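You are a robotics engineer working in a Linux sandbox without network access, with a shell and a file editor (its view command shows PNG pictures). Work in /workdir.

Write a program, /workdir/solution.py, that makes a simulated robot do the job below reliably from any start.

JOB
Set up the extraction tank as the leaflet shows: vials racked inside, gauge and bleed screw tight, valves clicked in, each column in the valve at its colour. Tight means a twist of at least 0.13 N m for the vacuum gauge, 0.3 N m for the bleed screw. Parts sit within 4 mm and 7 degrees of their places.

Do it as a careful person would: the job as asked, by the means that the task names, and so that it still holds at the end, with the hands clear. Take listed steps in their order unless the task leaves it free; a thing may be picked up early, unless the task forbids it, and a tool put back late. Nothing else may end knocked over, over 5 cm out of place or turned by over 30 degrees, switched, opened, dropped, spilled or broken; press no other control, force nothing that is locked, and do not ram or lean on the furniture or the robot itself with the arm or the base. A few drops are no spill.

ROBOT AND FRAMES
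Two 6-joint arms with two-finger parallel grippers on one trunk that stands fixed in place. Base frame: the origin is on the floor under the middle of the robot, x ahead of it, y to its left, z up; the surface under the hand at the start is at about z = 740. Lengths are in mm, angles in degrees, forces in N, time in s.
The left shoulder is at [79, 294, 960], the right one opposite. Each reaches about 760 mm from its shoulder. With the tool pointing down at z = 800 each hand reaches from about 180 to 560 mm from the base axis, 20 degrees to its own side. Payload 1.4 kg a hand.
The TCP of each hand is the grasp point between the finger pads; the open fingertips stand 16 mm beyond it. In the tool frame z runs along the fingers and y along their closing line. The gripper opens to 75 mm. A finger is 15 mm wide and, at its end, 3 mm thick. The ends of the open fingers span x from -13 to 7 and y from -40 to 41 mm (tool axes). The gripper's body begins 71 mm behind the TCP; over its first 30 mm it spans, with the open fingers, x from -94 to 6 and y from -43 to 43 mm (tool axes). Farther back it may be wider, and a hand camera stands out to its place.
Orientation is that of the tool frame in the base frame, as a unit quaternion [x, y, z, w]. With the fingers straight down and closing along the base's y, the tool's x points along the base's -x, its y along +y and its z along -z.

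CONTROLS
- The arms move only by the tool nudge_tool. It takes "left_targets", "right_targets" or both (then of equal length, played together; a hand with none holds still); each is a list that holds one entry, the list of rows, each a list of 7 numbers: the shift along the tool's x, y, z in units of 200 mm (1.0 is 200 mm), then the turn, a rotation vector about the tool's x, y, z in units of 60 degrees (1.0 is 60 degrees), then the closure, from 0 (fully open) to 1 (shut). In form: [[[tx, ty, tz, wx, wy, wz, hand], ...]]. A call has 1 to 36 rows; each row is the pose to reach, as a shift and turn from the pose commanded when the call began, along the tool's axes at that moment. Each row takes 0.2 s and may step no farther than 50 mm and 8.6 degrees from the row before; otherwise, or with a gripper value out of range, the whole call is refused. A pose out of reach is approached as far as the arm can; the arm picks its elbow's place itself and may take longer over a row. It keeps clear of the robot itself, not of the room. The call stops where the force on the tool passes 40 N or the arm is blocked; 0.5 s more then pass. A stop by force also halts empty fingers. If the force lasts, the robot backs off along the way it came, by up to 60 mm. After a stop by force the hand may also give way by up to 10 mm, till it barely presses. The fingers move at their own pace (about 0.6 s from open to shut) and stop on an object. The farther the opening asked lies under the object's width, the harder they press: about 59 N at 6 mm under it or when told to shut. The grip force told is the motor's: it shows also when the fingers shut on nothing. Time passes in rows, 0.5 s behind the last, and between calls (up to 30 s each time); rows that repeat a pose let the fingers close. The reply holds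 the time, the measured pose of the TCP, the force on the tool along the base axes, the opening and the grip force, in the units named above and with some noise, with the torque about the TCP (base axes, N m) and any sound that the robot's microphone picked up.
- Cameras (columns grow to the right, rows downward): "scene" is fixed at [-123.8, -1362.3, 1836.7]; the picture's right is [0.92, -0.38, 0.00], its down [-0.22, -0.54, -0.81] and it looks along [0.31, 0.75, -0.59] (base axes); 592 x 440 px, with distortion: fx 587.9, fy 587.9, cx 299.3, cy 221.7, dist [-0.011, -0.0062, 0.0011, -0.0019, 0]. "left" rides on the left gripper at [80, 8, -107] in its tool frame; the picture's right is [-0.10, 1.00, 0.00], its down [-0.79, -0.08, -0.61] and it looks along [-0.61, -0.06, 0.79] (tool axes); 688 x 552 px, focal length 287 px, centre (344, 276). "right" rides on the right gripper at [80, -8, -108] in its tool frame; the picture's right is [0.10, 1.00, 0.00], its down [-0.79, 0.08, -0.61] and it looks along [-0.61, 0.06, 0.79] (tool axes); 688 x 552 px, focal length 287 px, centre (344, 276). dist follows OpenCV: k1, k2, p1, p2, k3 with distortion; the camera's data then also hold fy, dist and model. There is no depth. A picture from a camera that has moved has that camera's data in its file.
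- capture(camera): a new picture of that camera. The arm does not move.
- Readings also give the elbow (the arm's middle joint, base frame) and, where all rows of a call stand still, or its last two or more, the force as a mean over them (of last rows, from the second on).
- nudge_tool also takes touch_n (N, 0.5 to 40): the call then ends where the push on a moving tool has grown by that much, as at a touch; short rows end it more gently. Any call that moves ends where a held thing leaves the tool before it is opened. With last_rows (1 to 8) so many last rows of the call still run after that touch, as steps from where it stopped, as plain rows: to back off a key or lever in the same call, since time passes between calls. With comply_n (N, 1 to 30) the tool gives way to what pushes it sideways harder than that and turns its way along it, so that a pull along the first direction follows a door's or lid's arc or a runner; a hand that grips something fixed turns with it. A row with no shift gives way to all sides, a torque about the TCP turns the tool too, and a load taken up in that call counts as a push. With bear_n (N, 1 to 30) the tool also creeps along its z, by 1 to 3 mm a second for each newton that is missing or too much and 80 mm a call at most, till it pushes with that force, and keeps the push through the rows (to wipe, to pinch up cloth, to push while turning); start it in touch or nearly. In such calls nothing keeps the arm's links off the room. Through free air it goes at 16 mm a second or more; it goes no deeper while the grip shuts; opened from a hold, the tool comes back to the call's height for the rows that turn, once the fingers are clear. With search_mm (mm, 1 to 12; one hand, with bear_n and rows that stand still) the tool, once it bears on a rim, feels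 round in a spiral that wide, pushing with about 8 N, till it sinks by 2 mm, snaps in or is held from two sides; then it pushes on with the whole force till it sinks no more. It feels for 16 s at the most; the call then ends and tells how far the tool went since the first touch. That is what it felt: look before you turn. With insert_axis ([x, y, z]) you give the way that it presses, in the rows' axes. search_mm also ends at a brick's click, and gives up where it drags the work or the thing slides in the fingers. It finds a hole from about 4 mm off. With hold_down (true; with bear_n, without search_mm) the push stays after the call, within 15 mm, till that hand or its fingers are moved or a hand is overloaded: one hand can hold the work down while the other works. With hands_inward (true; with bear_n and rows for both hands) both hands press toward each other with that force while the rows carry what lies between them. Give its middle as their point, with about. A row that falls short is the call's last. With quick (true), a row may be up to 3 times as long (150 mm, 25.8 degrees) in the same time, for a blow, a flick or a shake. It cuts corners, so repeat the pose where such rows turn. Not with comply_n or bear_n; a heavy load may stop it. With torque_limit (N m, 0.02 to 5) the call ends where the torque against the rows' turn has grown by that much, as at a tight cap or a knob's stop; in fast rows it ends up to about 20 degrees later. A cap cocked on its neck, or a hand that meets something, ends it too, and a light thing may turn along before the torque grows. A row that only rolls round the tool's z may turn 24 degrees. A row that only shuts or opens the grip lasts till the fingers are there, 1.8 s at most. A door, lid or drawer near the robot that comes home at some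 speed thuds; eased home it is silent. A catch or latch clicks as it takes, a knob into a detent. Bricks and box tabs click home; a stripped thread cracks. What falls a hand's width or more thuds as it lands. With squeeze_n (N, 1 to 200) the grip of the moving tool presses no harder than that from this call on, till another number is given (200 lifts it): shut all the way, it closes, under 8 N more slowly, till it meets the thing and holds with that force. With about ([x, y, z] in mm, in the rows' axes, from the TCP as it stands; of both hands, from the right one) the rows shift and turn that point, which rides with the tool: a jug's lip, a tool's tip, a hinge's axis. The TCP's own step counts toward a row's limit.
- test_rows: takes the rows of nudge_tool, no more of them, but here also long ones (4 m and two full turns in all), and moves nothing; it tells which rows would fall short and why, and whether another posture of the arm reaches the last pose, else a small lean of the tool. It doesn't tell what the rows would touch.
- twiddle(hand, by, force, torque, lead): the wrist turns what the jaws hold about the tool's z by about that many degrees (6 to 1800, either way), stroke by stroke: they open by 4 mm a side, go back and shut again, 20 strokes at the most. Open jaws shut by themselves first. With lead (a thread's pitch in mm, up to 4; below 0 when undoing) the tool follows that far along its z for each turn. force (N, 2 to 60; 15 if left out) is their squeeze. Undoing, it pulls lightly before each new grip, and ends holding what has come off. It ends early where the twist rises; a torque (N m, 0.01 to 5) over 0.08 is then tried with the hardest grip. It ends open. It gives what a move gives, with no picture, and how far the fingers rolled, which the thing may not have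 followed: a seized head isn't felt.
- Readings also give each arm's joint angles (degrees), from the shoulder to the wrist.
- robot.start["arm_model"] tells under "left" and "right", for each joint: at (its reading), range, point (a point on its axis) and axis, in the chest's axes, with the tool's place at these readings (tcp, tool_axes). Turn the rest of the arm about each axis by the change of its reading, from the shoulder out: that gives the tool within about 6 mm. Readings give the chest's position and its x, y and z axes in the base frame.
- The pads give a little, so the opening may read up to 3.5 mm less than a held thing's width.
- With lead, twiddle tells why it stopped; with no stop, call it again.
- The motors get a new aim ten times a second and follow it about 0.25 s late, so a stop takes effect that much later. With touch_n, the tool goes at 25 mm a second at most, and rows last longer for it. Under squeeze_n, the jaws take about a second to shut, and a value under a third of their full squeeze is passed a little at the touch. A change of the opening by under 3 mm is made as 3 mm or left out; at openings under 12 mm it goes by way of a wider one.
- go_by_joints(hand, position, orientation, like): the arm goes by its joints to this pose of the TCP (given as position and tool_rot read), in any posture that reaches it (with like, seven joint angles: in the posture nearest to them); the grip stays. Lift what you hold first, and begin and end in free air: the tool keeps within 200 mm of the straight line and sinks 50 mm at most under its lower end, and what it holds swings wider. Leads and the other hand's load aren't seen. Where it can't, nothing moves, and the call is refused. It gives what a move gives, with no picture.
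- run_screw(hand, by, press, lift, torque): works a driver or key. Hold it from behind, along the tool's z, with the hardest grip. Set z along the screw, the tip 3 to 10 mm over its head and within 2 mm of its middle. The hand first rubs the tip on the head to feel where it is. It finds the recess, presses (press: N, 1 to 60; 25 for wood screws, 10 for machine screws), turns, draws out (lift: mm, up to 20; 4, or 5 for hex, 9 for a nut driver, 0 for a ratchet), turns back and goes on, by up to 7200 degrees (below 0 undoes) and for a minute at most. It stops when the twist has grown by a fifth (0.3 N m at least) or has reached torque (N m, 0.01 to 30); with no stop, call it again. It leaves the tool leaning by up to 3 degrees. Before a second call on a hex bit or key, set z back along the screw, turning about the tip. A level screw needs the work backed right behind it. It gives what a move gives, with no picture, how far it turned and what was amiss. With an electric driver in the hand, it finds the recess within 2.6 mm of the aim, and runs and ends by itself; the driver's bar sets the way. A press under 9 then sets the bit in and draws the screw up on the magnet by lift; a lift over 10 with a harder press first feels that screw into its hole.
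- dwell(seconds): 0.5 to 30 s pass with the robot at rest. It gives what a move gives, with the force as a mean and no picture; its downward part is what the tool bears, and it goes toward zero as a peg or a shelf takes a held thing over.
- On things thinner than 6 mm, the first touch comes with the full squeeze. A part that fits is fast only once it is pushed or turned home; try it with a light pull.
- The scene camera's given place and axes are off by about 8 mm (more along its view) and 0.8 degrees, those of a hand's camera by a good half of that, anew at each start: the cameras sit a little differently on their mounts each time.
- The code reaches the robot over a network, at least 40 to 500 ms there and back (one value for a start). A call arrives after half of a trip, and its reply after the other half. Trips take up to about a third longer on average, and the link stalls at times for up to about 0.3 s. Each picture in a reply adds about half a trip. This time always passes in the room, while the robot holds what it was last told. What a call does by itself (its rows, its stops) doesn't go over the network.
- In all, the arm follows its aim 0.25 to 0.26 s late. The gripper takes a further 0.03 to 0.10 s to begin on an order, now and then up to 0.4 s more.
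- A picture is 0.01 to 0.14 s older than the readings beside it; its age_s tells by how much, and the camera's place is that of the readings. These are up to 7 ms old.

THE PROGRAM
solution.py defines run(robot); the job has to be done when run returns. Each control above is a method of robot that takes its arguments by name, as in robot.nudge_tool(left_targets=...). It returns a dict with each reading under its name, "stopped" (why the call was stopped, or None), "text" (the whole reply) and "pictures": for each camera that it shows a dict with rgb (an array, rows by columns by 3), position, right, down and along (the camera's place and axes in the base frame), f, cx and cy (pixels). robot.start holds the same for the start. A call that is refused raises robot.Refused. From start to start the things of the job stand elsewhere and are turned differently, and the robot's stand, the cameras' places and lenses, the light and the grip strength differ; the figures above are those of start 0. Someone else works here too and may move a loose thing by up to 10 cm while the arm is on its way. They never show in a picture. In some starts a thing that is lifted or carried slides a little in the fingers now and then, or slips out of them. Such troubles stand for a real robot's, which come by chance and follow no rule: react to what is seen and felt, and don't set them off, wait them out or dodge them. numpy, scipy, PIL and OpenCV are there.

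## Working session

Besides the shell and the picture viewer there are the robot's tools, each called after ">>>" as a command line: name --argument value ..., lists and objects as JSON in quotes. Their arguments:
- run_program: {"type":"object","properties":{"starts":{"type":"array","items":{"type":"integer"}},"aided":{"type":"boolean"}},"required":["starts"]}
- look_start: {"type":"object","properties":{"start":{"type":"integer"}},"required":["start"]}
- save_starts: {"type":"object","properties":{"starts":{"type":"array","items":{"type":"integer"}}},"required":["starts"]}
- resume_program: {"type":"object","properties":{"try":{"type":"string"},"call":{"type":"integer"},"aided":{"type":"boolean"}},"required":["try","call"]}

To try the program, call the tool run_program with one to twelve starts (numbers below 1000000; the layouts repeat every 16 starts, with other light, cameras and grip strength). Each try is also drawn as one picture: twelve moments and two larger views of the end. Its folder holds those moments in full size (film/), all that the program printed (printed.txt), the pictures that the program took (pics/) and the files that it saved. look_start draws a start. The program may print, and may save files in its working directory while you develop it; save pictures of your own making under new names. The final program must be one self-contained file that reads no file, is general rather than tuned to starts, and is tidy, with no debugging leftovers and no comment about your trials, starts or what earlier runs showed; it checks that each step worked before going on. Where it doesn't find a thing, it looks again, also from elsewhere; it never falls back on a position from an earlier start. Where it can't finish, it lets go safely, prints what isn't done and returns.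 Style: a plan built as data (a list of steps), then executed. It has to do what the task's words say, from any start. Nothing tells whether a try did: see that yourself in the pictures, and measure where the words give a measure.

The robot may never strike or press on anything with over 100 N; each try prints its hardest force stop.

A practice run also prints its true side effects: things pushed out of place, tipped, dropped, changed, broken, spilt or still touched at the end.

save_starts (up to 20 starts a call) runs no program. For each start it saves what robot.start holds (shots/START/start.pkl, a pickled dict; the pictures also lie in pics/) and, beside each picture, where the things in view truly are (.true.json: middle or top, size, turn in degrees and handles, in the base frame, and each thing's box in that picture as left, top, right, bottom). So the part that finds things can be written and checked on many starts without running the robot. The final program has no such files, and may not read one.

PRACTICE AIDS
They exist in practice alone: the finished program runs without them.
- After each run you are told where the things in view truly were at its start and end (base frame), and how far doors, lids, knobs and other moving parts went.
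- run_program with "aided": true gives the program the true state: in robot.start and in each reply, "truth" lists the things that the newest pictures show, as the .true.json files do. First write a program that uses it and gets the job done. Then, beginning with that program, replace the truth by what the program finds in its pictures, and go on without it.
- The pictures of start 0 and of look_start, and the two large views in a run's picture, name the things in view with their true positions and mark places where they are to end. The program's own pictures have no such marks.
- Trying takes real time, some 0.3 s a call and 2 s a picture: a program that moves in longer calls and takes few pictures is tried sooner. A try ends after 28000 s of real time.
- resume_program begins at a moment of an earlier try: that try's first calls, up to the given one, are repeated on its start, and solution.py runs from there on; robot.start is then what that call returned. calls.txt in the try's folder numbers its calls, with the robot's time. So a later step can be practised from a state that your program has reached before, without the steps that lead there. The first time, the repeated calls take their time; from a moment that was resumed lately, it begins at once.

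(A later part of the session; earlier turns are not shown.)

```bash
cd /workdir; cat src/f_eyes.py src/i_job.py
```

```text
# ---------------------------------------------------------------- looking

PARTS = {"lid": 1, "rack": 1, "tank": 1, "strip": 2, "tray": 1, "vial": 5, "gauge": 1, "screw": 1, "valve": 5,
         **dict.fromkeys(COLOURS, 1)}
SIGHT = np.array([-0.34, 0.0, 0.94])              # a line of sight that passes under the fingers, in the tool frame

# Looks for the left hand, mirrored for the right: where to (the later ones from the lid), yaw, pitch and height of the hand.
FIRST_LOOKS = [((450, 50), -22, 8, 230), ((350, 60), -55, 0, 230), ((520, 40), -20, 25, 230), ((430, -60), -45, 10, 230),
               ((430, 200), 0, 10, 230)]
ROUND_LOOKS = [((-60, 265), 0, 10, 165), ((105, 255), -15, 20, 160), ((20, 160), -60, 20, 165), ((-60, 290), 35, 15, 170),
               ((20, 70), -5, 30, 180)]
EXTRA_LOOKS = [((150, 170), -10, 30, 160), ((-150, 170), -70, 5, 160), ((0, 230), -100, 10, 160), ((60, 340), 20, 25, 180),
               ((-110, 330), 70, 10, 170), ((-130, 0), -30, 5, 160), ((130, 0), -35, 35, 170)]


class Eyes:
    """Takes pictures and keeps the belief in step with them."""

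    def __init__(self, body, belief, arms):
        self.body, self.belief, self.arms = body, belief, arms
        self.parts = {kind: [belief.add(kind) for _ in range(count)] for kind, count in PARTS.items()}

    def snap(self, hand):
        picture = self.body.robot.capture(camera=hand.name)["pictures"][hand.name]
        return View(self.belief, hand, picture, self.body.readings())

    def vantage(self, hand, target, yaw, pitch, height):
        """A posture from which a point is well in view, as near to the asked one as the arm gets."""
        R = tool((0, 0, 0), yaw, pitch)[:3, :3]
        place, sight = target - R @ hand.camera.local[:3, 3], R @ SIGHT
        place += sight * (BENCH + height - place[2]) / sight[2]
        easy = hand.chain.points[0] + 300 * unit((target - hand.chain.points[0]) * [1, 1, 0])
        easy = np.array([max(easy[0], 300), easy[1], 950])
        room = Room(self.belief, hand)
        for share in np.linspace(0, 1, 25):
            q = hand.solve(frame(place + share * (easy - place), R))
            if q is not None and hand.leeway(q) > 3 and room.passage(q, FULL_OPENING) > 15:
                return q
        return None

    def views_of(self, hand, looks, origin=(0, 0, 0)):
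        """Pictures from a list of looks that is given for the left hand."""
        for (x, y), yaw, pitch, height in looks:
            self.arms.park(self.belief.other(hand))
            q = self.vantage(hand, np.array([origin[0] + x, origin[1] + hand.side * y, max(origin[2], BENCH + 10)]), hand.side * yaw, pitch, height)
            if q is not None:
                self.arms.travel(hand, q, None if hand.held else FULL_OPENING)
                yield self.snap(hand)

    def absorb(self, view, doubt=None, moving=True):
        """Fits all known things that a picture shows; gives the share of each one's edges that is there."""
        belief, camera, shares = self.belief, view.hand.camera, {}
        belief.advance(view.readings)
        for thing in sorted(belief.known(), key=lambda thing: -thing.shape.radius):
            if norm(thing.middle() - camera.pose()[:3, 3]) > (600 if thing.big else 420):
                continue
            wide = belief.doubt(thing, camera) + spread(1.5, 0.4 if thing.big else 2) if doubt is None else doubt
            fit = Fit(view, thing, thing.pose(), wide, belief.scene(thing))
            if thing is view.hand.held and (fit.support < 0.65 or belief.surprise(fit) > 20):
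                belief.loosen(thing, grip_doubt(5, 12), view.hand.pose()[:3, 3])
                fit = max(fit, Fit(view, thing, thing.pose(), wide + belief.doubt(thing, camera), belief.scene(thing)),
                          key=lambda fit: fit.support)
            if fit.amount > (25 if thing.big else 8):
                behind_glass = thing.root().kind == "tank" and thing.kind in ("rack", "vial")
                shares[thing] = fit.support + 0.15 * behind_glass
                if fit.support > 0.55:
                    jolted = belief.surprise(fit) > 30
                    if moving and thing.parent is None:
                        belief.loosen(thing, resting_doubt(thing, 2 if jolted else 0.1, 0.3), thing.middle())
                    elif moving and jolted and fit.support > 0.65:
                        belief.loosen(thing, seated_doubt(thing, 1.5), thing.middle())
                    if belief.surprise(fit) < 40:
                        belief.update(fit)
        return shares

    def look(self, hand):
        if hand.held:
            self.belief.loosen(hand.held, grip_doubt(0.6, 1.2), hand.pose()[:3, 3])
        shares = self.absorb(self.snap(hand))
        for thing, share in shares.items():
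            thing.misses = thing.misses + 1 if share < 0.3 else 0
        return shares

    def side_look(self, hand, place):
        """Has the other hand look from the side at what a hand holds over a place."""
        belief, seer, foot = self.belief, self.belief.other(hand), hand.held.pose()[:3, 3]
        points, own = np.array([place + 2 * UP, foot + 3 * UP, hand.held.middle()]), unit(foot - hand.camera.pose()[:3, 3])
        scene, options = belief.scene(hand.held), []
        for yaw, pitch in product(range(-110, 31, 20), (20, 42)):
            q = self.vantage(seer, foot, seer.side * yaw, pitch, foot[2] - BENCH + 125 - pitch)
            if q is not None:
                eye = seer.forward(q)[0] @ seer.camera.local
                rays, way = unit(points - eye[:3, 3]), norm(foot - eye[:3, 3])
                hidden = cast(scene + [(seer.shape, seer.forward(q)[0])], eye[:3, 3], rays)[0] < way - 25
                if not hidden[1] and (rays @ eye[:3, 2] > 0.8).all():
                    options.append((norm(cross(own, rays[1])) * norm(rays[1, :2]) / way / (1 + hidden.sum()), q))
        if options:
            self.arms.travel(seer, max(options, key=lambda option: option[0])[1], FULL_OPENING)
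            belief.loosen(hand.held, grip_doubt(0.8, 1.5), hand.pose()[:3, 3])
            self.look(seer)
            self.arms.park(seer)

    def nearest_hand(self, place):
        """The hand on the side of a place, unless that one is holding something."""
        hand = self.belief.hands["left" if place[1] > 0 else "right"]
        return self.belief.other(hand) if hand.held else hand

    def circle(self, hand, place):
        """Pictures of a place from three sides, each with the shares of the things that it shows."""
        bearing = hand.side * heading(place - hand.chain.points[0])
        looks = [((0, 0), bearing + yaw, pitch, place[2] - BENCH + 140) for yaw, pitch in ((0, 10), (-55, 15), (55, 15))]
        return [(view, self.absorb(view)) for view in self.views_of(hand, looks, place)]

    def shows(self, thing, sights):
        """Whether some pictures bear out where a thing is believed to be."""
        shares = sorted(shares[thing] for _, shares in sights if thing in shares)
        return bool(shares) and np.mean(shares[-2:]) > 0.55

    def review(self, wanted):
        """Looks for any loose thing that the last pictures have failed to show, and for a wanted one if it is lost."""
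        for thing in self.belief.known():
            if thing.misses > 1 and thing.parent is None and thing is not wanted:
                self.relocate(thing, far=False)
        if wanted.local is None:
            self.comb(wanted, self.belief.hands["right"])
        elif wanted.root().lost:
            self.relocate(wanted.root())

    def relocate(self, thing, hand=None, far=True):
        """Looks for a thing that may not be where it is believed to be: first close by, then all over the bench."""
        belief, last = self.belief, thing.middle()
        hand, thing.misses = hand or self.nearest_hand(last), 0
        sights = self.circle(hand, last)
        views, doubted = [view for view, _ in sights], not thing.lost
        if doubted and not self.shows(thing, sights) and thing.parent is not None:
            if self.shows(thing.root(), sights) or self.shows(thing.parent, sights):
                belief.loosen(thing, seated_doubt(thing, 4), last)
            else:
                self.relocate(thing.root(), hand)
                views = [view for view, _ in self.circle(hand, thing.middle())]
            sights = [(view, self.absorb(view)) for view in views]
        if thing.lost or not self.shows(thing, sights):
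            belief.lose(thing)
            if self.seek(thing, views, around([last[:2]] * 2, 130)):
                self.settle(views)
            elif far:
                self.comb(thing, hand)
            else:
                thing.lost = not (thing.big and doubted)
        self.arms.sync()

    def comb(self, thing, hand):
        """Looks for a lost thing all over the bench."""
        belief, views = self.belief, []
        origin = self.parts["lid"][0].middle() * [0, 1, 0] + [belief.area[:, 0].mean(), 0, 0]
        for looks, seer in product((ROUND_LOOKS, EXTRA_LOOKS), (hand, belief.other(hand))):
            for view in self.views_of(seer, looks, origin):
                self.absorb(view)
                views = views[-9:] + [view]
            if self.seek(thing, views, within_reach):
                return self.settle(views)
        self.arms.sync()
        raise Trouble("the %s is nowhere to be seen" % thing.name)

    def settle(self, views):
        """Refines what has just been found in some pictures."""
        for view in views:
            self.absorb(view, moving=False)
        self.arms.sync()
        low, high = self.extent()
        self.belief.area = np.array([np.minimum(self.belief.area[0], low), np.maximum(self.belief.area[1], high)])

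    def seek(self, thing, views, zone):
        """Looks in some pictures for a lost thing: by what it carries, in its seat, on the bench and on top of other things."""
        belief, seat = self.belief, thing.goal
        load = [other for other in belief.things if other.big and other.parent is thing]
        if load:
            top = max(load, key=lambda other: other.local[2, 3])
            for seen in Search(belief, views, Relief([], top.pose()[2, 3] - BENCH)).find({top.kind: 1}, zone, 6, 0.55):
                T = min((seen.local @ frame(R=spin(angle)) for angle in (0, 180)), key=lambda T: gap(T, top.pose())[1])
                T = T @ inverse(top.local)
                belief.put(thing, frame([*T[:2, 3], BENCH], spin(heading(T[:3, 0]))), spread([4, 4, 0.3], [0.15, 0.15, 1.5]))
            return not thing.lost
        if seat and seat.host and not seat.host.root().lost:
            search, mouth = Search(belief, views), seat_frame(seat)[2, 3] + seat.depth
            seen, support = max((search.verify(thing.kind, shifted(seat_frame(seat), height * UP), mouth - BENCH)
                                 for height in (0, seat.slack - 2)), key=lambda pair: pair[1])
            if support > 0.55 - 0.12 * thing.big and is_in(seen, seat._replace(slack=seat.slack + 5)):
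                belief.put(thing, seen.local, seated_doubt(thing, 2), seat.host)
                thing.sunk_to = mouth
                return True
        thing.fast = False
        return not self.find([thing], views, zone, (None, Relief(belief.known())))

    def find(self, things, views, zone, reliefs=(None,)):
        """Looks in some pictures for things that are lost; gives those that stay so."""
        for (spare, least), relief in product(((2, 0.62), (22, 0.5)), reliefs):
            kinds = [thing.kind for thing in things]
            wanted = {kind: kinds.count(kind) for kind in kinds}
            for seen in Search(self.belief, views, relief).find(wanted, zone, spare, least) if kinds else ():
                thing = min((thing for thing in things if thing.kind == seen.kind),
                            key=lambda thing: 0 if thing.local is None else norm(thing.middle() - seen.middle()))
                self.belief.put(thing, seen.local, resting_doubt(seen, 4))
                thing.sunk_to = seen.sunk_to
                things = [thing for thing in things if thing.lost]
        return things

    def register(self, hand):
        """Finds the lid with one hand's camera, and from it the gross errors of that arm."""
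        belief, lid = self.belief, self.parts["lid"][0]
        for view in self.views_of(hand, FIRST_LOOKS):
            self.fit_fingers(view)
            known, lid.lost = not lid.lost, True
            found = Search(belief, [view]).candidates("lid", 2, within_reach)
            lid.lost = not known
            belief.advance(view.readings)
            for score, T, _ in found[:1]:
                along = np.r_[unit(T[:3, 3] - view.eye()[:3, 3]), 0, 0, 0]
                fit = Fit(view, lid, T, spread(3, 3.5) + 15 ** 2 * np.outer(along, along), belief.scene(lid))
                if score > 0.26 and fit.support > 0.55:
                    if not known:
                        belief.put(lid, T, spread([30, 30, 0.3], [0.15, 0.15, 10]))
                    belief.update(fit)
                    return view
        raise Trouble("the lid is nowhere to be seen")

    def fit_fingers(self, view):
        hand = view.hand
        self.belief.advance(view.readings)
        fit = FingerFit(view, hand, hand.pose(), self.belief.doubt(hand, hand.camera), [])
        if fit.support > 0.7:
            self.belief.update(fit)

    def replay(self, views):
        """Estimates everything anew from the same pictures, now that more is known to be in them."""
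        belief = self.belief
        belief.forget_arms()
        for thing in belief.known():
            belief.put(thing, thing.local, resting_doubt(thing, 8))
        for hand in belief.hands.values():
            for view in [view for view in views if view.hand is hand][:2]:
                self.fit_fingers(view)
        for view in views:
            self.absorb(view, spread(2.5, 1), moving=False)

    def survey(self):
        """Finds all parts, and the errors of the arms."""
        belief, lid, views = self.belief, self.parts["lid"][0], []
        hands = sorted(belief.hands.values(), key=lambda hand: hand.side)
        for looks in (ROUND_LOOKS, EXTRA_LOOKS):
            for hand in hands:
                if looks is ROUND_LOOKS:
                    views.append(self.register(hand))
                for view in self.views_of(hand, looks, lid.middle()):
                    views.append(view)
                    self.absorb(view, moving=False)
            for big in (True, False):
                zone = around(self.extent(), [150, 230]) if looks is ROUND_LOOKS and not big else within_reach
                self.find([thing for thing in belief.things if thing.lost and thing.big == big], views, zone)
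                self.replay(views)
            if not any(thing.lost for thing in belief.things):
                break
        belief.area = self.extent()
        self.arms.sync()

    def extent(self):
        corners = np.vstack([apply(thing.pose(), thing.shape.extremes)[:, :2] for thing in self.belief.known()])
        return np.array([corners.min(0), corners.max(0)])


def grip_doubt(mm, degrees):
    """A held thing slides between the pads and turns about their closing line."""
    return spread([mm, 0.05 * mm, mm], [0.12 * degrees, degrees, 0.12 * degrees])


def seated_doubt(thing, mm):
    return spread(mm, 70 * mm / (thing.shape.radius + 15))


def around(box, margin):
    """A zone to search in."""
    return lambda places: within_reach(places) & ((places > box[0] - margin) & (places < box[1] + margin)).all(1)

# ---------------------------------------------------------------- the job

class Job:
    """The steps of the leaflet. Each one looks at what is done already, so it can be run again."""

    def __init__(self, robot):
        self.body = Body(robot)
        self.belief = Belief(self.body, robot.start["pictures"])
        self.arms = Arms(self.body, self.belief)
        self.eyes = Eyes(self.body, self.belief, self.arms)
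        self.hands = Hands(self.body, self.belief, self.arms, self.eyes)
        self.parts = self.eyes.parts
        self.tank, self.rack, self.lid = (self.parts[kind][0] for kind in ("tank", "rack", "lid"))

    def survey(self):
        if self.belief.area is None:
            self.eyes.survey()
        for thing in (self.tank, self.rack):
            self.eyes.review(thing)

    def feel_edge(self, wanted, y):
        """Feels how far toward a wanted x the bench goes on in front of the parts."""
        area, hand = self.belief.area, self.belief.hands["left" if y > 0 else "right"]
        for x in np.arange(max(wanted, area[0, 0] - 80), area[0, 0] - 12, 16):
            if self.hands.feels_bench(hand, x, y):
                area[0, 0] = x
                return

    def berth(self, thing, wanted, sliding):
        """The frame nearest to a wanted x that a long thing can take, and the small parts that are in its way."""
        start, others = thing.pose(), [other for other in self.belief.known() if other.parent is None and other is not thing]
        outline = Shape(brick(thing.shape.half[0], thing.shape.half[1], (-10, 200), "black"))
        clouds = [apply(other.pose(), other.shape.cloud) for other in others]
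        big = np.array([other.big for other in others])
        R = spin(90 * np.sign(start[1, 0]))
        best = start[0, 3] - 8, start, []
        for aside in range(-40, 41, 5):
            for x in np.arange(max(wanted, self.belief.area[0, 0] + 0.55 * thing.shape.half[1]), best[0], 3):
                goal = frame([x, start[1, 3] + aside, BENCH], R)
                way = [inverse(blend(start, goal, s)) for s in (np.linspace(0.3, 1, 4) if sliding else [1])]
                touched = np.array([min(outline.distance(apply(T, cloud)).min() for T in way) for cloud in clouds]) < 6 + 2 * sliding
                if not (touched & big).any():
                    cost = x + 0.15 * abs(aside) + 15 * touched.sum()
                    if cost < best[0]:
                        best = cost, goal, [other for other, hit in zip(others, touched) if hit]
                    break
        return best[1:]

    def lane(self, places):
        return np.abs(places[:, 1] - self.tank.middle()[1]) < 200

    def draw_tank(self, wanted):
        """Makes room in front of the tank and slides it toward the robot."""
        self.eyes.review(self.tank)
        if self.tank.pose()[0, 3] < wanted + 10:
            return
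        row = [thing for thing in (self.rack, self.lid) if thing.parent is None and thing.middle()[0] < self.tank.middle()[0]]
        row = sorted(row, key=lambda thing: thing.middle()[0]) + [self.tank]
        gaps = [a.shape.half[1] + b.shape.half[1] + 10 for a, b in zip(row, row[1:])]
        self.feel_edge(wanted - sum(gaps) - 0.55 * row[0].shape.half[1], row[0].middle()[1])
        for k, thing in enumerate(row):
            for _ in range(4):
                self.eyes.review(thing)
                goal, in_the_way = self.berth(thing, wanted - sum(gaps[k:]), thing is self.tank)
                if thing.pose()[0, 3] - goal[0, 3] < 10:
                    break
                for other in in_the_way:
                    self.hands.put_aside(other, self.lane, self.port(0))
                if thing is self.tank:
                    self.hands.draw(thing, goal)
                else:
                    self.hands.move(thing, Seat(None, goal, 8))

    def in_tank(self, thing, height, depth, slack):
        """Sees to it that the rack or the lid is in the tank, whichever way round it lies now."""
        self.eyes.review(thing)
        flipped = thing.pose()[:3, 0] @ self.tank.pose()[:3, 0] < 0
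        self.hands.bring(thing, Seat(self.tank, frame([0, 0, height], spin(180 * flipped)), depth, slack))

    def from_left(self, k):
        """The number of the port that is the kth from the robot's left."""
        return k if self.lid.pose()[1, 0] < 0 else len(SLOTS) - 1 - k

    def port(self, k):
        return Seat(self.lid, frame([SLOTS[self.from_left(k)], 0, 15.6]), 10, 7.7, "snap")

    def bring_one(self, kind, seat):
        """Sees to it that one of several like things is in a seat, taking the handiest that can be got."""
        def bother(thing):
            if thing.lost:
                return np.inf
            if thing.fast or thing.parent is seat.host:
                return 0
            return thing.middle()[0] + 300 * (thing.pose()[2, 2] < 0.9) + 100 * len(thing.failed)

        free = [thing for thing in self.parts[kind] if thing.goal is None or gap(thing.goal.frame, seat.frame)[0] < 1]
        for thing in free:
            thing.goal = None
        *first, last = sorted(free, key=bother)[:2]
        for thing in first:
            try:
                return self.hands.bring(thing, seat)
            except Trouble as trouble:
                if thing.parent is seat.host:
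                    raise
                print("Taking another %s, since %s." % (kind, trouble))
                thing.goal = None
                self.hands.recover()
        self.hands.bring(last, seat)

    def set_rack(self):
        self.in_tank(self.rack, 13.5, 80, 5.5)

    def rack_vial(self, k):
        self.bring_one("vial", Seat(self.rack, frame([SLOTS[k], 0, 5]), 46.7, 4))

    def set_lid(self):
        self.in_tank(self.lid, 88.5, 6, 3.3)

    def screw_on(self, kind, x, slack):
        thing, seat = self.parts[kind][0], Seat(self.lid, frame([x, 0, 26]), 11, slack, "thread")
        self.set_lid()
        self.hands.bring(thing, seat)
        self.hands.tighten(thing, seat)

    def click_valve(self, k):
        self.set_lid()
        self.bring_one("valve", self.port(k))

    def set_column(self, k):
        self.set_lid()
        k = self.from_left(k)
        self.hands.bring(self.parts[COLOURS[k]][0], Seat(self.lid, frame([SLOTS[k], 0, 38.6]), 9, 4.5))

    def inspect(self, *kinds):
        """Looks the tank over from several sides, and puts right what isn't in its place."""
        for _ in range(3):
            place = apply(self.tank.pose(), 100 * UP)
            sights = self.eyes.circle(self.eyes.nearest_hand(place), place)
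            amiss = [thing for kind in kinds for thing in self.parts[kind]
                     if not (is_seated(thing, thing.goal) and self.eyes.shows(thing, sights))]
            for thing in amiss:
                self.eyes.relocate(thing)
            amiss = [thing for thing in amiss if not is_seated(thing, thing.goal)]
            if not amiss:
                return
            for thing in amiss:
                self.hands.bring(thing, thing.goal)
        raise Trouble("the %s doesn't stay in its place" % amiss[0].name)

    def stand_clear(self):
        self.hands.recover()
        for hand in self.belief.hands.values():
            self.arms.park(hand)


PLAN = [
    ("finding the parts", Job.survey),
    ("drawing the tank within reach", Job.draw_tank, 470),
    ("the rack in the tank", Job.set_rack),
    ("drawing the tank nearer", Job.draw_tank, 400),
    *[("vial %d in the rack" % (k + 1), Job.rack_vial, k) for k in range(5)],
    ("checking the vials", Job.inspect, "rack", "vial"),
    ("the lid on the tank", Job.set_lid),
    ("the vacuum gauge screwed tight", Job.screw_on, "gauge", -STUD, 7),
    ("the bleed screw screwed tight", Job.screw_on, "screw", STUD, 11),
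    *[("valve %d clicked in" % (k + 1), Job.click_valve, k) for k in range(5)],
    *[("column %d in its valve" % (k + 1), Job.set_column, k) for k in range(5)],
    ("checking the lid and the columns", Job.inspect, "lid", *COLOURS),
]


def perform(robot, job, words, action, *arguments):
    """Runs a step, up to three times; says whether it has worked."""
    for _ in range(3):
        try:
            job.hands.recover()
            action(job, *arguments)
            return True
        except (Trouble, robot.Refused) as trouble:
            print("Trouble with %s: %s." % (words, trouble))
    return False


def run(robot):
    job = Job(robot)
    done = next((k for k, step in enumerate(PLAN) if not perform(robot, job, *step)), len(PLAN))
    perform(robot, job, "standing clear", Job.stand_clear)
    if done < len(PLAN):
        print("Not done: %s." % "; ".join(step[0] for step in PLAN[done:]))
    else:
        print("The tank is set up.")
```

```bash
cd /workdir; sed -n 1,330p src/c_sight.py; cat dev/head.py; cat dev/lg.sh
```

```text
# ---------------------------------------------------------------- what is believed

class Thing:
    """A part, or a camera: its frame within its parent, which is a hand, another thing or nothing."""

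    def __init__(self, kind, slot):
        self.kind, self.slot = kind, slot
        self.name = kind + " column" * (kind in COLOURS)
        self.shape = SHAPES.get(kind)
        self.local, self.parent = None, None
        self.big = self.shape is not None and self.shape.radius > 60
        self.lost = self.shape is not None
        self.misses = 0                           # how many pictures in a row have failed to show it
        self.sunk_to = 0.0                        # the height up to which it is in a holder
        self.failed = []                          # the hands and grips that have not worked on it
        self.goal = None                          # the seat that it is bound for
        self.fast = False                         # whether a catch or a thread holds it there

    def pose(self):
        return self.local if self.parent is None else self.parent.pose() @ self.local

    def middle(self):
        return apply(self.pose(), self.shape.centre)

    def root(self):
        return self if self.parent is None else self.parent.root()

    def twists(self):
        """How the frame moves (at the base's origin) with each uncertain number."""
        J, R = np.zeros((6, UNKNOWNS)), np.eye(3)
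        if self.parent is not None:
            J, R = self.parent.twists(), self.parent.pose()[:3, :3]
        J[:, self.slot] = carried(-self.pose()[:3, 3]) @ np.kron(np.eye(2), R)
        return J

    def correct(self, step):
        self.local = twisted(self.local, step, self.local[:3, 3])


# A place within a host (None: the bench). It is entered from depth mm above; a thing less than slack mm over it is in.
# Its lock is what makes a thing fast there, if anything does: "snap" or "thread".
Seat = namedtuple("Seat", "host frame depth slack lock", defaults=(4.0, None))


def seat_frame(seat):
    return seat.frame if seat.host is None else seat.host.pose() @ seat.frame


def offset_from(thing, seat):
    """How far a thing is beside and above its seat, and by how many degrees it leans; a long one, at its worse end."""
    T = inverse(seat_frame(seat)) @ thing.pose()
    feet = np.outer([-1, 1], [thing.shape.half[0] * thing.big, 0, 0])
    errors = apply(T, feet) - feet
    return np.linalg.norm(errors[:, :2], axis=1).max(), errors[:, 2].max(), np.degrees(np.arccos(np.clip(T[2, 2], -1, 1)))


def is_in(thing, seat):
    beside, above, lean = offset_from(thing, seat)
    if seat.host is None:
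        return beside < 18 and above < 8 and lean < 30
    return beside < 3.5 + 2 * thing.big and -5 < above < seat.slack and lean < 12


class Hand:
    """The true tool frame of an arm. Its errors: 6 joint offsets, 6 of play, 2 of sag and 5 of the shoulder's place."""

    def __init__(self, drive, slot):
        self.drive, self.name, self.chain, self.slot = drive, drive.name, drive.chain, slot
        self.side = 1 if self.name == "left" else -1
        self.errors = np.r_[np.zeros(12), SAG, np.zeros(5)]
        self.q, self.opening = drive.q, drive.opening
        self.parent = self.camera = self.held = self.gripped = self.source = self.grey = None
        self.kind, self.lost = "hand", False
        self.cache = (None, None)

    @property
    def shape(self):
        return gripper(round(self.opening), self.side)

    def holds(self):
        return self.held is not None and self.opening > 0.65 * self.gripped

    def effects(self, q):
        torques = self.chain.weight_torques(q)
        return np.c_[np.eye(6), np.eye(6), torques * [0, 1, 1, 0, 0, 0], torques * [0, 0, 0, 1, 1, 1]]

    def base(self):
        return twisted(np.eye(4), np.r_[self.errors[14:], 0], self.chain.points[0])

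    def forward(self, q):
        """The true tool frame and joint axes for a reading."""
        T, points, axes = self.chain.forward(q + self.effects(q) @ self.errors[:14])
        base = self.base()
        return base @ T, apply(base, points), axes @ base[:3, :3].T

    def solve(self, T, exact=True):
        """The reading at which the tool truly has a frame; None if it is out of reach."""
        true = self.chain.solve(inverse(self.base()) @ T)
        if true is None:
            return None
        q = true - self.errors[:6]
        if exact:
            q = true - self.effects(q) @ self.errors[:14]
        return q if self.leeway(q) > 0 else None

    def leeway(self, q):
        """How many degrees the tightest joint has left, as it is read and as it truly stands."""
        offsets = self.errors[:6]
        return np.degrees(min((q + np.minimum(offsets, 0) - self.chain.low - STAY_OFF).min(),
                              (self.chain.high - STAY_OFF * [1, 1, 0, 1, 1, 1] - q - np.maximum(offsets, 0)).min()))

    def trunk_room(self, q, opening=40):
        """How far the hand keeps from the robot's body, both truly and as the robot reckons."""
        corners = gripper(round(opening), self.side).extremes
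        return TRUNK.distance(np.vstack([apply(T, corners) for T in (self.forward(q)[0], self.chain.forward(q)[0])])).min()

    def state(self):
        key = self.q.tobytes() + self.errors.tobytes()
        if key != self.cache[0]:
            self.cache = key, self.forward(self.q)
        return self.cache[1]

    def pose(self):
        return self.state()[0]

    def root(self):
        return self

    def twists(self):
        _, points, axes = self.state()
        J = np.zeros((6, UNKNOWNS))
        J[:, self.slot] = np.c_[np.vstack([np.cross(points, axes).T, axes.T]) @ self.effects(self.q),
                                carried(-points[0])[:, :5]]
        return J

    def correct(self, step):
        self.errors = self.errors + step


ARM_ERRORS = 19
UNKNOWNS = 2 * ARM_ERRORS + 6 * 26
COARSE = 4                                        # pixels to one of a rendering
PLAY = np.radians([0.07, 0.06, 0.08, 0.12, 0.1, 0.1])
STAY_OFF = np.radians([2, 2, 10, 1.5, 20, 1.5])    # from the joints' ends and from singular postures
SAG = np.radians([0.03, 0.45])                    # per N m, of the big and of the small joints


def carried(offset):
    """Takes a twist to a point that lies at an offset from its own."""
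    M = np.eye(6)
    M[:3, 3:] = np.cross(offset, np.eye(3))
    return M


def twisted(T, twist, centre):
    R = turn(twist[3:])
    return frame(centre + twist[:3] + R @ (T[:3, 3] - centre), R @ T[:3, :3])


def spread(mm, degrees):
    """Covariance of a twist from its standard deviations along and about each axis."""
    return np.diag(np.r_[np.broadcast_to(mm, 3), np.radians(np.broadcast_to(degrees, 3))] ** 2)


class Belief:
    """A Kalman filter over the arms' errors, the cameras' mounts and the poses of all parts."""

    def __init__(self, body, pictures):
        self.cov = np.zeros((UNKNOWNS, UNKNOWNS))
        self.hands = {name: Hand(drive, slice(ARM_ERRORS * k, ARM_ERRORS * (k + 1)))
                      for k, (name, drive) in enumerate(body.drives.items())}
        self.things = []
        self.area = None                          # the corners of the part of the bench that the job takes up
        for name, hand in self.hands.items():
            picture = pictures[name]
            axes = Rotation.from_matrix(np.c_[picture["right"], picture["down"], picture["along"]]).as_matrix()
            hand.camera = self.add("camera")
            hand.camera.local, hand.camera.parent = inverse(hand.drive.told) @ frame(picture["position"], axes), hand
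        self.forget_arms()

    def add(self, kind):
        first = 2 * ARM_ERRORS + 6 * len(self.things)
        self.things.append(Thing(kind, slice(first, first + 6)))
        return self.things[-1]

    def known(self):
        return [thing for thing in self.things if thing.shape and not thing.root().lost]

    def lose(self, thing):
        thing.local, thing.parent, thing.lost = thing.pose(), None, True

    def other(self, hand):
        return self.hands["right" if hand.name == "left" else "left"]

    def reset(self, block, cov):
        self.cov[block.slot, :] = self.cov[:, block.slot] = 0
        self.cov[block.slot, block.slot] = cov

    def forget_arms(self):
        for hand in self.hands.values():
            self.reset(hand, np.diag(np.r_[np.radians([0.8, 0.8, 0.8, 2.8, 1.6, 2.2]), PLAY, 0.6 * SAG,
                                           13, 4, 4, np.radians([0.4, 0.8])] ** 2))
            self.reset(hand.camera, spread([6, 5, 7], 0.6))

    def put(self, thing, T, cov, parent=None, pivot=None):
        """Sets a pose anew; cov is about the pivot and along the parent's axes."""
        thing.local, thing.parent, thing.lost = T if parent is None else inverse(parent.pose()) @ T, parent, False
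        thing.misses = 0
        self.reset(thing, 0.0)
        self.loosen(thing, cov, thing.middle() if pivot is None else pivot)

    def loosen(self, thing, cov, pivot):
        R = np.eye(3) if thing.parent is None else thing.parent.pose()[:3, :3]
        M = carried((thing.pose()[:3, 3] - pivot) @ R)
        self.cov[thing.slot, thing.slot] += M @ cov @ M.T

    def advance(self, readings):
        """Takes new joint readings and openings; the play fades with the way gone."""
        for name, (q, opening) in readings.items():
            hand = self.hands[name]
            kept = np.exp(-np.abs(q - hand.q).max() / 0.5)
            play = slice(hand.slot.start + 6, hand.slot.start + 12)
            self.cov[play, :] *= kept
            self.cov[:, play] *= kept
            self.cov[play, play] += np.diag(PLAY ** 2 * (1 - kept ** 2))
            hand.errors = hand.errors * np.r_[np.ones(6), np.full(6, kept), np.ones(7)]
            hand.q, hand.opening = q, opening

    def link(self, thing, seer):
        """How a thing's middle moves against another frame with each uncertain number."""
        return carried(apply(thing.pose(), thing.shape.centre)) @ (thing.twists() - seer.twists())

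    def doubt(self, thing, seer):
        H = self.link(thing, seer)
        return H @ self.cov @ H.T

    def slack(self, hand, point):
        """How unsure it is where a point by the known things lies, as a hand's camera sees it."""
        anchors = [thing.twists() for thing in self.known() if thing.parent is None][:1]
        H = carried(point) @ (hand.camera.twists() - sum(anchors))
        return H @ self.cov @ H.T

    def scene(self, without=None):
        things = self.known() + list(self.hands.values())
        return [(thing.shape, thing.pose()) for thing in things if thing is not without] + [(TRUNK, np.eye(4))]

    def rendering(self, view):
        """Coarse pictures of the depth, the colour and the number of the known things in a view."""
        self.advance(view.readings)
        eye = view.hand.camera.pose()
        grid = np.dstack(np.meshgrid(*(np.arange(0, n, COARSE) + (COARSE - 1) / 2 for n in view.size)))
        rays = view.rays(eye, grid.reshape(-1, 2))
        reach, colour, owner = cast(self.scene(), eye[:3, 3], rays)
        depth = (reach * (rays @ eye[:3, 2])).astype(np.float32).reshape(grid.shape[:2])
        near = cv2.erode(depth, np.ones((5, 5)))
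        return np.where(near < 135, near, depth), colour.reshape(*depth.shape, 3).astype(np.float32), owner.reshape(depth.shape)

    def misfit(self, fit):
        """The twist from where a fit saw its thing to where it is believed to be."""
        now, seen = fit.thing.pose(), fit.camera.pose() @ fit.relative
        centre = fit.thing.shape.centre
        return np.r_[apply(now, centre) - apply(seen, centre), turn_of(now[:3, :3] @ seen[:3, :3].T)]

    def surprise(self, fit):
        """Squared Mahalanobis distance between a fit and the belief."""
        weight, pull = fit.information()
        pull = pull - weight @ self.misfit(fit)
        return float(pull @ np.linalg.pinv(weight + weight @ self.doubt(fit.thing, fit.camera) @ weight, 1e-13) @ pull)

    def update(self, fit):
        total = np.zeros(UNKNOWNS)
        for _ in range(4):
            weight, pull = fit.information()
            H = self.link(fit.thing, fit.camera)
            gain = self.cov @ H.T @ np.linalg.inv(np.eye(6) + weight @ H @ self.cov @ H.T)
            step = gain @ (pull - weight @ (self.misfit(fit) - H @ total)) - total
            total += step
            for block in [*self.hands.values(), *self.things]:
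                if block.parent is not None or block.shape is not None and step[block.slot].any():
                    block.correct(step[block.slot])
            if norm((H @ step) * [1, 1, 1, 200, 200, 200]) < 1:
                break
        self.cov -= gain @ weight @ H @ self.cov
        self.cov = (self.cov + self.cov.T) / 2


# ---------------------------------------------------------------- pictures

class View:
    """One picture of a hand camera, in multiples of the bench's colour."""

    def __init__(self, belief, hand, picture, readings):
        self.hand, self.readings = hand, readings
        self.focal, self.middle = picture["f"], np.array([picture["cx"], picture["cy"]]) - 0.5
        rgb = cv2.GaussianBlur(np.asarray(picture["rgb"], np.float32), (0, 0), 0.7)
        self.size = np.array(rgb.shape[1::-1])
        belief.advance(readings)
        pixels = np.dstack(np.meshgrid(*(np.arange(6, n, 12) for n in self.size))).reshape(-1, 2)
        eye, rays = self.eye()[:3, 3], self.rays(self.eye(), pixels)
        reach = (BENCH - eye[2]) / np.minimum(rays[:, 2], -1e-3)
        bare = (reach < 450) & within_reach(eye + reach[:, None] * rays) & np.isinf(cast(belief.scene(), eye, rays)[0])
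        if bare.sum() > 200 or hand.grey is None:
            hand.grey = commonest(rgb[pixels[bare, 1], pixels[bare, 0]], hand.grey)
        self.image = rgb / hand.grey.astype(np.float32)

    def eye(self):
        """The camera's frame when the picture was taken, by what is now known of the arm."""
        return self.hand.forward(self.readings[self.hand.name][0])[0] @ self.hand.camera.local

    def project(self, camera, points):
        local = (points - camera[:3, 3]) @ camera[:3, :3]
        pixels = self.middle + self.focal * local[..., :2] / np.maximum(local[..., 2:], 1.0)
        return pixels, local

    def rays(self, camera, pixels):
        return unit(np.c_[(pixels - self.middle) / self.focal, np.ones(len(pixels))]) @ camera[:3, :3].T

    def inside(self, pixels, border=4):
        return ((pixels >= border) & (pixels <= self.size - 1 - border)).all(-1)


def sample(image, pixels):
    return cv2.remap(image, pixels.astype(np.float32), None, cv2.INTER_LINEAR, borderMode=cv2.BORDER_REPLICATE)


def commonest(colours, guess=None):
    grey = np.percentile(colours, 60, axis=0) if guess is None else guess
    for width in (0.35, 0.25, 0.15, 0.1):
        near = np.abs(colours / grey - 1).max(1) < width

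# ======== development only
import pickle, time, sys, traceback, re
np.set_printoptions(precision=1,suppress=True,linewidth=190)
LOG=open('log.txt','w'); REC=[None]; LOOKS=[]; TRUTH=[]; STATES=[]
def say(*a): print('%4d %5.0f'%(len(REC[0].calls),REC[0].clock) if REC[0] else '',*a,file=LOG,flush=True)
class Recorder:
    """keeps every call and reply, so that a run can be replayed offline"""
    def __init__(s,robot): s.r=robot; s.start=robot.start; s.Refused=robot.Refused; s.calls=[]; s.npic=0; s.clock=0; REC[0]=s
    def __getattr__(s,name):
        def call(**k):
            if s.clock>LIMIT: raise Overtime()
            try: r=getattr(s.r,name)(**k)
            except s.r.Refused as e: s.calls.append((name,k,str(e))); say('REFUSED',name,e); raise
            small=r
            if r.get('pictures'): small={**r,'pictures':{n:{**p,'rgb':cv2.imencode('.png',np.asarray(p['rgb']))[1]} for n,p in r['pictures'].items()}}
            s.calls.append((name,k,small)); s.npic+=name=='capture'; s.clock=r.get('clock',s.clock)
            if r.get('truth'): TRUTH[:]=r['truth']
            if name not in('capture','test_rows'):
                t=' | '.join(l for l in r['text'].split('\n') if l.strip() and not l.startswith('stops so') and ('reach' in l or not re.match(r'(clock|left|right|chest)[ _:]',l)))
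                if t or r['stopped']: say('     <%s>'%name,r['stopped'] or '',t[:400])
            return r
        return call
    def save(s):
        pickle.dump((dict(s.start),s.calls),open('calls.pkl','wb')); pickle.dump(LOOKS,open('looks.pkl','wb')); pickle.dump(STATES,open('states.pkl','wb'))
def dump(belief):
    return dict(things=[(t.kind,None if t.local is None else t.pose(),t.sunk_to,t.lost) for t in belief.things if t.shape],area=belief.area,
                hands={n:(h.errors,h.camera.local) for n,h in belief.hands.items()})
def state(job):
    B=job.belief; idx=lambda t:None if t is None else t.name if isinstance(t,Hand) else B.things.index(t)
    return dict(call=len(REC[0].calls),things=[(t.kind,t.local,idx(t.parent),t.lost,t.sunk_to,t.fast,t.goal and tuple(t.goal._replace(host=idx(t.goal.host)))) for t in B.things],area=B.area,cov=B.cov.astype(np.float32),
                hands={n:dict(errors=h.errors,grey=h.grey,held=idx(h.held),gripped=h.gripped,drive={k:np.copy(v) for k,v in vars(h.drive).items() if k not in('chain','name')}) for n,h in B.hands.items()})
def restore(job,S):
    B=job.belief; get=lambda i:None if i is None else B.hands[i] if isinstance(i,str) else B.things[i]
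    for t,(k,local,parent,lost,sunk,fast,goal) in zip(B.things,S['things']): t.local,t.parent,t.lost,t.sunk_to,t.fast,t.goal=local,get(parent),lost,sunk,fast,goal and Seat(get(goal[0]),*goal[1:])
    B.area,B.cov=S['area'],S['cov'].astype(float)
    for n,h in B.hands.items():
        d=S['hands'][n]; h.errors,h.grey,h.held,h.gripped=d['errors'],d['grey'],get(d['held']),d['gripped']
        for k,v in d['drive'].items(): setattr(h.drive,k,v if v.ndim else v.item())
        h.q,h.opening=h.drive.q,h.drive.opening
def true(name):
    return [(t['centre'],t['yaw'],t['tilt']) for t in TRUTH if name in t['name']]
def which(robot):
    S={0:-123.8,1:343.5,2:180.3,3:-171.7,4:141.2,5:171.1,6:-85.6,7:166.2,8:221.7,9:230.7,10:51.,11:19.2,12:-40.2,13:57.6,14:71.9,15:260.1}
    return min(S,key=lambda k:abs(S[k]-robot.start['pictures']['scene']['position'][0]))
def trace(cls,name,after=None,before=None):
    if not hasattr(cls,name): return
    f=getattr(cls,name)
    def g(self,*a,**k):
        b=before(self,*a,**k) if before else None
        r=f(self,*a,**k)
        if after:
            t=after(self,r,b,*a,**k)
            if t: say(*t)
        return r
    setattr(cls,name,g)
def rel(t,seat):
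    T=inverse(seat_frame(seat))@t.pose(); return T[:3,3], 'lean %.1f'%offset_from(t,seat)[2]
def posed(T): return '(%d %d %d y%.0f p%.0f)'%(*T[:3,3],heading(T[:3,1])-90,np.degrees(np.arctan2(T[:3,2]@cross(T[:3,1],UP),-T[2,2])))
def alpha(g): return np.degrees(np.arctan2(g.frame[0,2],-g.frame[2,2]))
def _look(s,r,b,hand,*a,**k):
    LOOKS.append(dict(call=len(REC[0].calls),eye=hand.camera.pose(),things=[(t.kind,t.pose(),r.get(t)) for t in s.belief.known()]))
    held=[h.held for h in s.belief.hands.values() if h.held]
    o=['  look',hand.name[0],' '.join('%s%.2f'%(t.kind[:3],v) for t,v in r.items() if v<.6 or t in held)]
    if held and b is not None: o+=['shift',held[0].local[:3,3]-b[:3,3],'%.1fdeg'%gap(held[0].local,b)[1]]
    return o
trace(Eyes,'look',_look,lambda s,hand,*a,**k:next((h.held.local for h in s.belief.hands.values() if h.held),None))
trace(Eyes,'side_look',lambda s,r,b,h,p:['  side look',b,'->',off(h),'lean %.1f'%offset_from(h.held,SEAT[0])[2]],lambda s,h,p:off(h))
trace(Eyes,'relocate',lambda s,r,b,t,*a,**k:['  RELOCATED' if t.lost or b is None or norm(b-t.middle())>4 else '  stays',t.kind,b,'->',t.middle(),'axis',t.pose()[:3,2],'LOST'*bool(t.lost),t.parent and t.parent.kind],lambda s,t,*a,**k:(say('  relocate',t.kind),None if t.local is None else t.middle())[1])
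trace(Eyes,'comb',None,lambda s,t,*a:say('  COMB',t.kind))
trace(Eyes,'shows',lambda s,r,b,t,sights:not r and ['  not shown',t.kind,[round(sh[t],2) for _,sh in sights if t in sh]])
trace(Planner,'plan',lambda s,r,b,seat,*a,**k:[' plan',s.thing.kind,s.thing.middle(),'axis',s.thing.pose()[:3,2]]+([r[1].name,'a%.0f w%.0f'%(alpha(r[2]),r[2].width),apply(r[2].frame,PADS),'cost %.1f'%r[0],'' if r[3] is seat else 'STOP %s %s'%(seat_frame(r[3])[:3,3],r[3].host and r[3].host.kind)] if r else ['NO PLAN'])+['TIGHT'*(s.tight<0),'%.1fs'%(time.process_time()-b)],lambda *a,**k:time.process_time())
trace(Hands,'upright_grip',lambda s,r,b,t,*a:[' upright',t.kind,r[0].name,'a%.0f'%alpha(r[1]),apply(r[1].frame,PADS)])
trace(Hands,'straddle',lambda s,r,b,h,t,g,*a,**k:['  straddle',posed(r.frame),'err',(h.pose()-r.frame)[:3,3],'open %.0f'%r.opening] if r else ['  MOVED',t.kind])
trace(Hands,'grasp',lambda s,r,b,h,t,g,*a,**k:r and ['  grasp %.1f/%.1f %.0fN'%(h.opening,g.width,h.drive.grip_force)])
trace(Hands,'carry',lambda s,r,b,h,seat,*a,**k:['  carry',posed(h.pose()),'open %.1f'%h.opening,*rel(h.held,seat)])
SEAT=[None]
trace(Hands,'carry',None,lambda s,h,seat:SEAT.__setitem__(0,seat))
trace(Hands,'click',None,lambda s,h,t,g,seat:SEAT.__setitem__(0,seat))
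def off(h):
    T=seat_frame(SEAT[0]); return h.held.pose()[:3,3]-T[:3,3]
trace(Hands,'lower',lambda s,r,b,h,g,*a,**k:['   lower',b,'->',off(h),'F',h.drive.force],lambda s,h,g,*a,**k:off(h))
trace(Hands,'bear',lambda s,r,b,h,f0,f1:f1 and h.held and ['    push %.0f'%f1,off(h),'F',h.drive.force,'lean %.1f'%offset_from(h.held,SEAT[0])[2]])
trace(Hands,'swing',lambda s,r,b,h,T,c,a0,a1,n=0,*a,**k:n and ['   swing %.0f..%.0f'%(a0,a1),r,'at %.0f'%np.degrees(angle_about(UP,T[:3,1],h.pose()[:3,1])),'ft %.2f'%h.drive.torque[2],'err',(h.pose()-turned(T,c,a1))[:3,3],'o %.1f %.0fN'%(h.opening,h.drive.grip_force)])
trace(Hands,'feels_bench',lambda s,r,b,h,x,y:['  bench at %.0f'%x,r])
trace(Hands,'has_entered',lambda s,r,b,h,seat,*a,**k:['  entered' if r else '  NOT ENTERED',*rel(h.held,seat),'fast'*bool(h.held.fast)])
trace(Hands,'transfer',lambda s,r,b,h,t,g,seat:[' put' if r else ' NOT PUT',t.kind,*rel(t,seat)])
trace(Hands,'tighten',lambda s,r,b,t,seat:[' tightened',t.kind,*rel(t,seat)])
trace(Hands,'abandon',None,lambda s,h:say('  ABANDON',h.held.kind))
trace(Hands,'draw',lambda s,r,b,t,g,*a,**k:[' drawn',b,'->',t.pose()[:3,3],'goal',g[:3,3],'yaw %.1f'%heading(t.pose()[:3,0])],lambda s,t,*a,**k:t.pose()[:3,3])
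LIMIT=3300
class Overtime(Exception): pass
def execute(robot,plan,S=None):
    robot=Recorder(robot); job=Job(robot); failed=0
    if S: restore(job,S)
    try:
        for step in plan:
            say('STEP',step[0]); STATES.append((step[0],state(job)))
            if not perform(robot,job,*step):
                STATES.append(('failed',state(job))); print('FAILED',step[0]); failed+=1
                if step[1] in(Job.survey,Job.set_rack,Job.set_lid) or failed>1: break
            if step[1] is Job.survey: pickle.dump(dump(job.belief),open('survey.pkl','wb')); say('lost',[t.kind for t in job.belief.things if t.lost])
            robot.save()
        perform(robot,job,'clear',Job.stand_clear)
        for t in job.belief.known():
            if t.parent is not None: say('final',t.kind,t.local[:3,3],t.local[:3,2]*57)
    except Exception: say(traceback.format_exc()); print(traceback.format_exc()[-300:])
    finally: robot.save(); _print('clock %.0f pics %d cpu %.0f'%(robot.clock,robot.npic,time.process_time()))
def run(robot): execute(robot,PLAN)
_print=print
def print(*a,**k):
    if 'file' not in k: say('PRINT',*a)
    _print(*a,**k)
#!/bin/bash
# lg.sh run first last : the log between two calls, without noise
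awk -v a=$2 -v b=$3 '$1>=a && $1<=b' /workdir/runs/$1/log.txt | grep -v '<nudge_tool>  stops so far: [0-9]*$' | sed -E 's/ (via|str|tra)[0-9.]+//g; s/stopped in row ([0-9]+) \([a-z]+ hand\): the arm was blocked; the commanded pose is now the measured one/BLOCKED r\1/g; s/\| stops so far.*//; s/stops so far.*//; s/  +/ /g; s/\[ /[/g; s/^ *([0-9]+) [0-9]+/\1/' | cut -c1-${4:-150}
```

```bash
cd /workdir; for s in 14 2 9; do echo == $s; grep -n "STEP" runs/012_start$s/log.txt | awk '{printf "%s %s %s %s %s | ", $2,$3,$5,$6,$7} END{print ""}'; done; grep -n "STEP valve 1" runs/012_start14/log.txt
```

```text
== 14
0 0 finding the parts | 26 44 drawing the tank | 100 206 the rack in | 127 256 drawing the tank | 166 328 vial 1 in | 188 364 vial 2 in | 206 389 vial 3 in | 243 451 vial 4 in | 261 477 vial 5 in | 280 505 checking the vials | 286 517 the lid on | 303 542 the vacuum gauge | 384 722 the bleed screw | 513 1029 valve 1 clicked | 545 1082 valve 2 clicked | 581 1157 valve 3 clicked | 620 1243 valve 4 clicked | 2330 STEP 5 clicked in | 2330 STEP 1 in its | 2400 STEP 2 in its | 2453 STEP 3 in its | 2612 STEP 4 in its | 2658 STEP 5 in its | 
== 2
0 0 finding the parts | 26 54 drawing the tank | 26 54 the rack in | 48 120 drawing the tank | 273 780 vial 1 in | 292 815 vial 2 in | 311 848 vial 3 in | 331 882 vial 4 in | 368 957 vial 5 in | 391 1001 checking the vials | 397 1014 the lid on | 416 1051 the vacuum gauge | 498 1262 the bleed screw | 632 1616 valve 1 clicked | 657 1669 valve 2 clicked | 729 1821 valve 3 clicked | 960 2298 valve 4 clicked | 
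== 9
0 0 finding the parts | 26 45 drawing the tank | 74 148 the rack in | 232 420 drawing the tank | 266 484 vial 1 in | 285 515 vial 2 in | 303 544 vial 3 in | 322 573 vial 4 in | 340 601 vial 5 in | 358 628 checking the vials | 908 1626 the lid on | 924 1649 the vacuum gauge | 1853 STEP bleed screw screwed | 2174 STEP 1 clicked in | 2268 STEP 2 clicked in | 2343 STEP 3 clicked in | 2478 STEP 4 clicked in | 2749 STEP 5 clicked in | 3210 STEP 1 in its | 3252 STEP 2 in its | 3292 STEP 3 in its | 
228: 513  1029 STEP valve 1 clicked in
```

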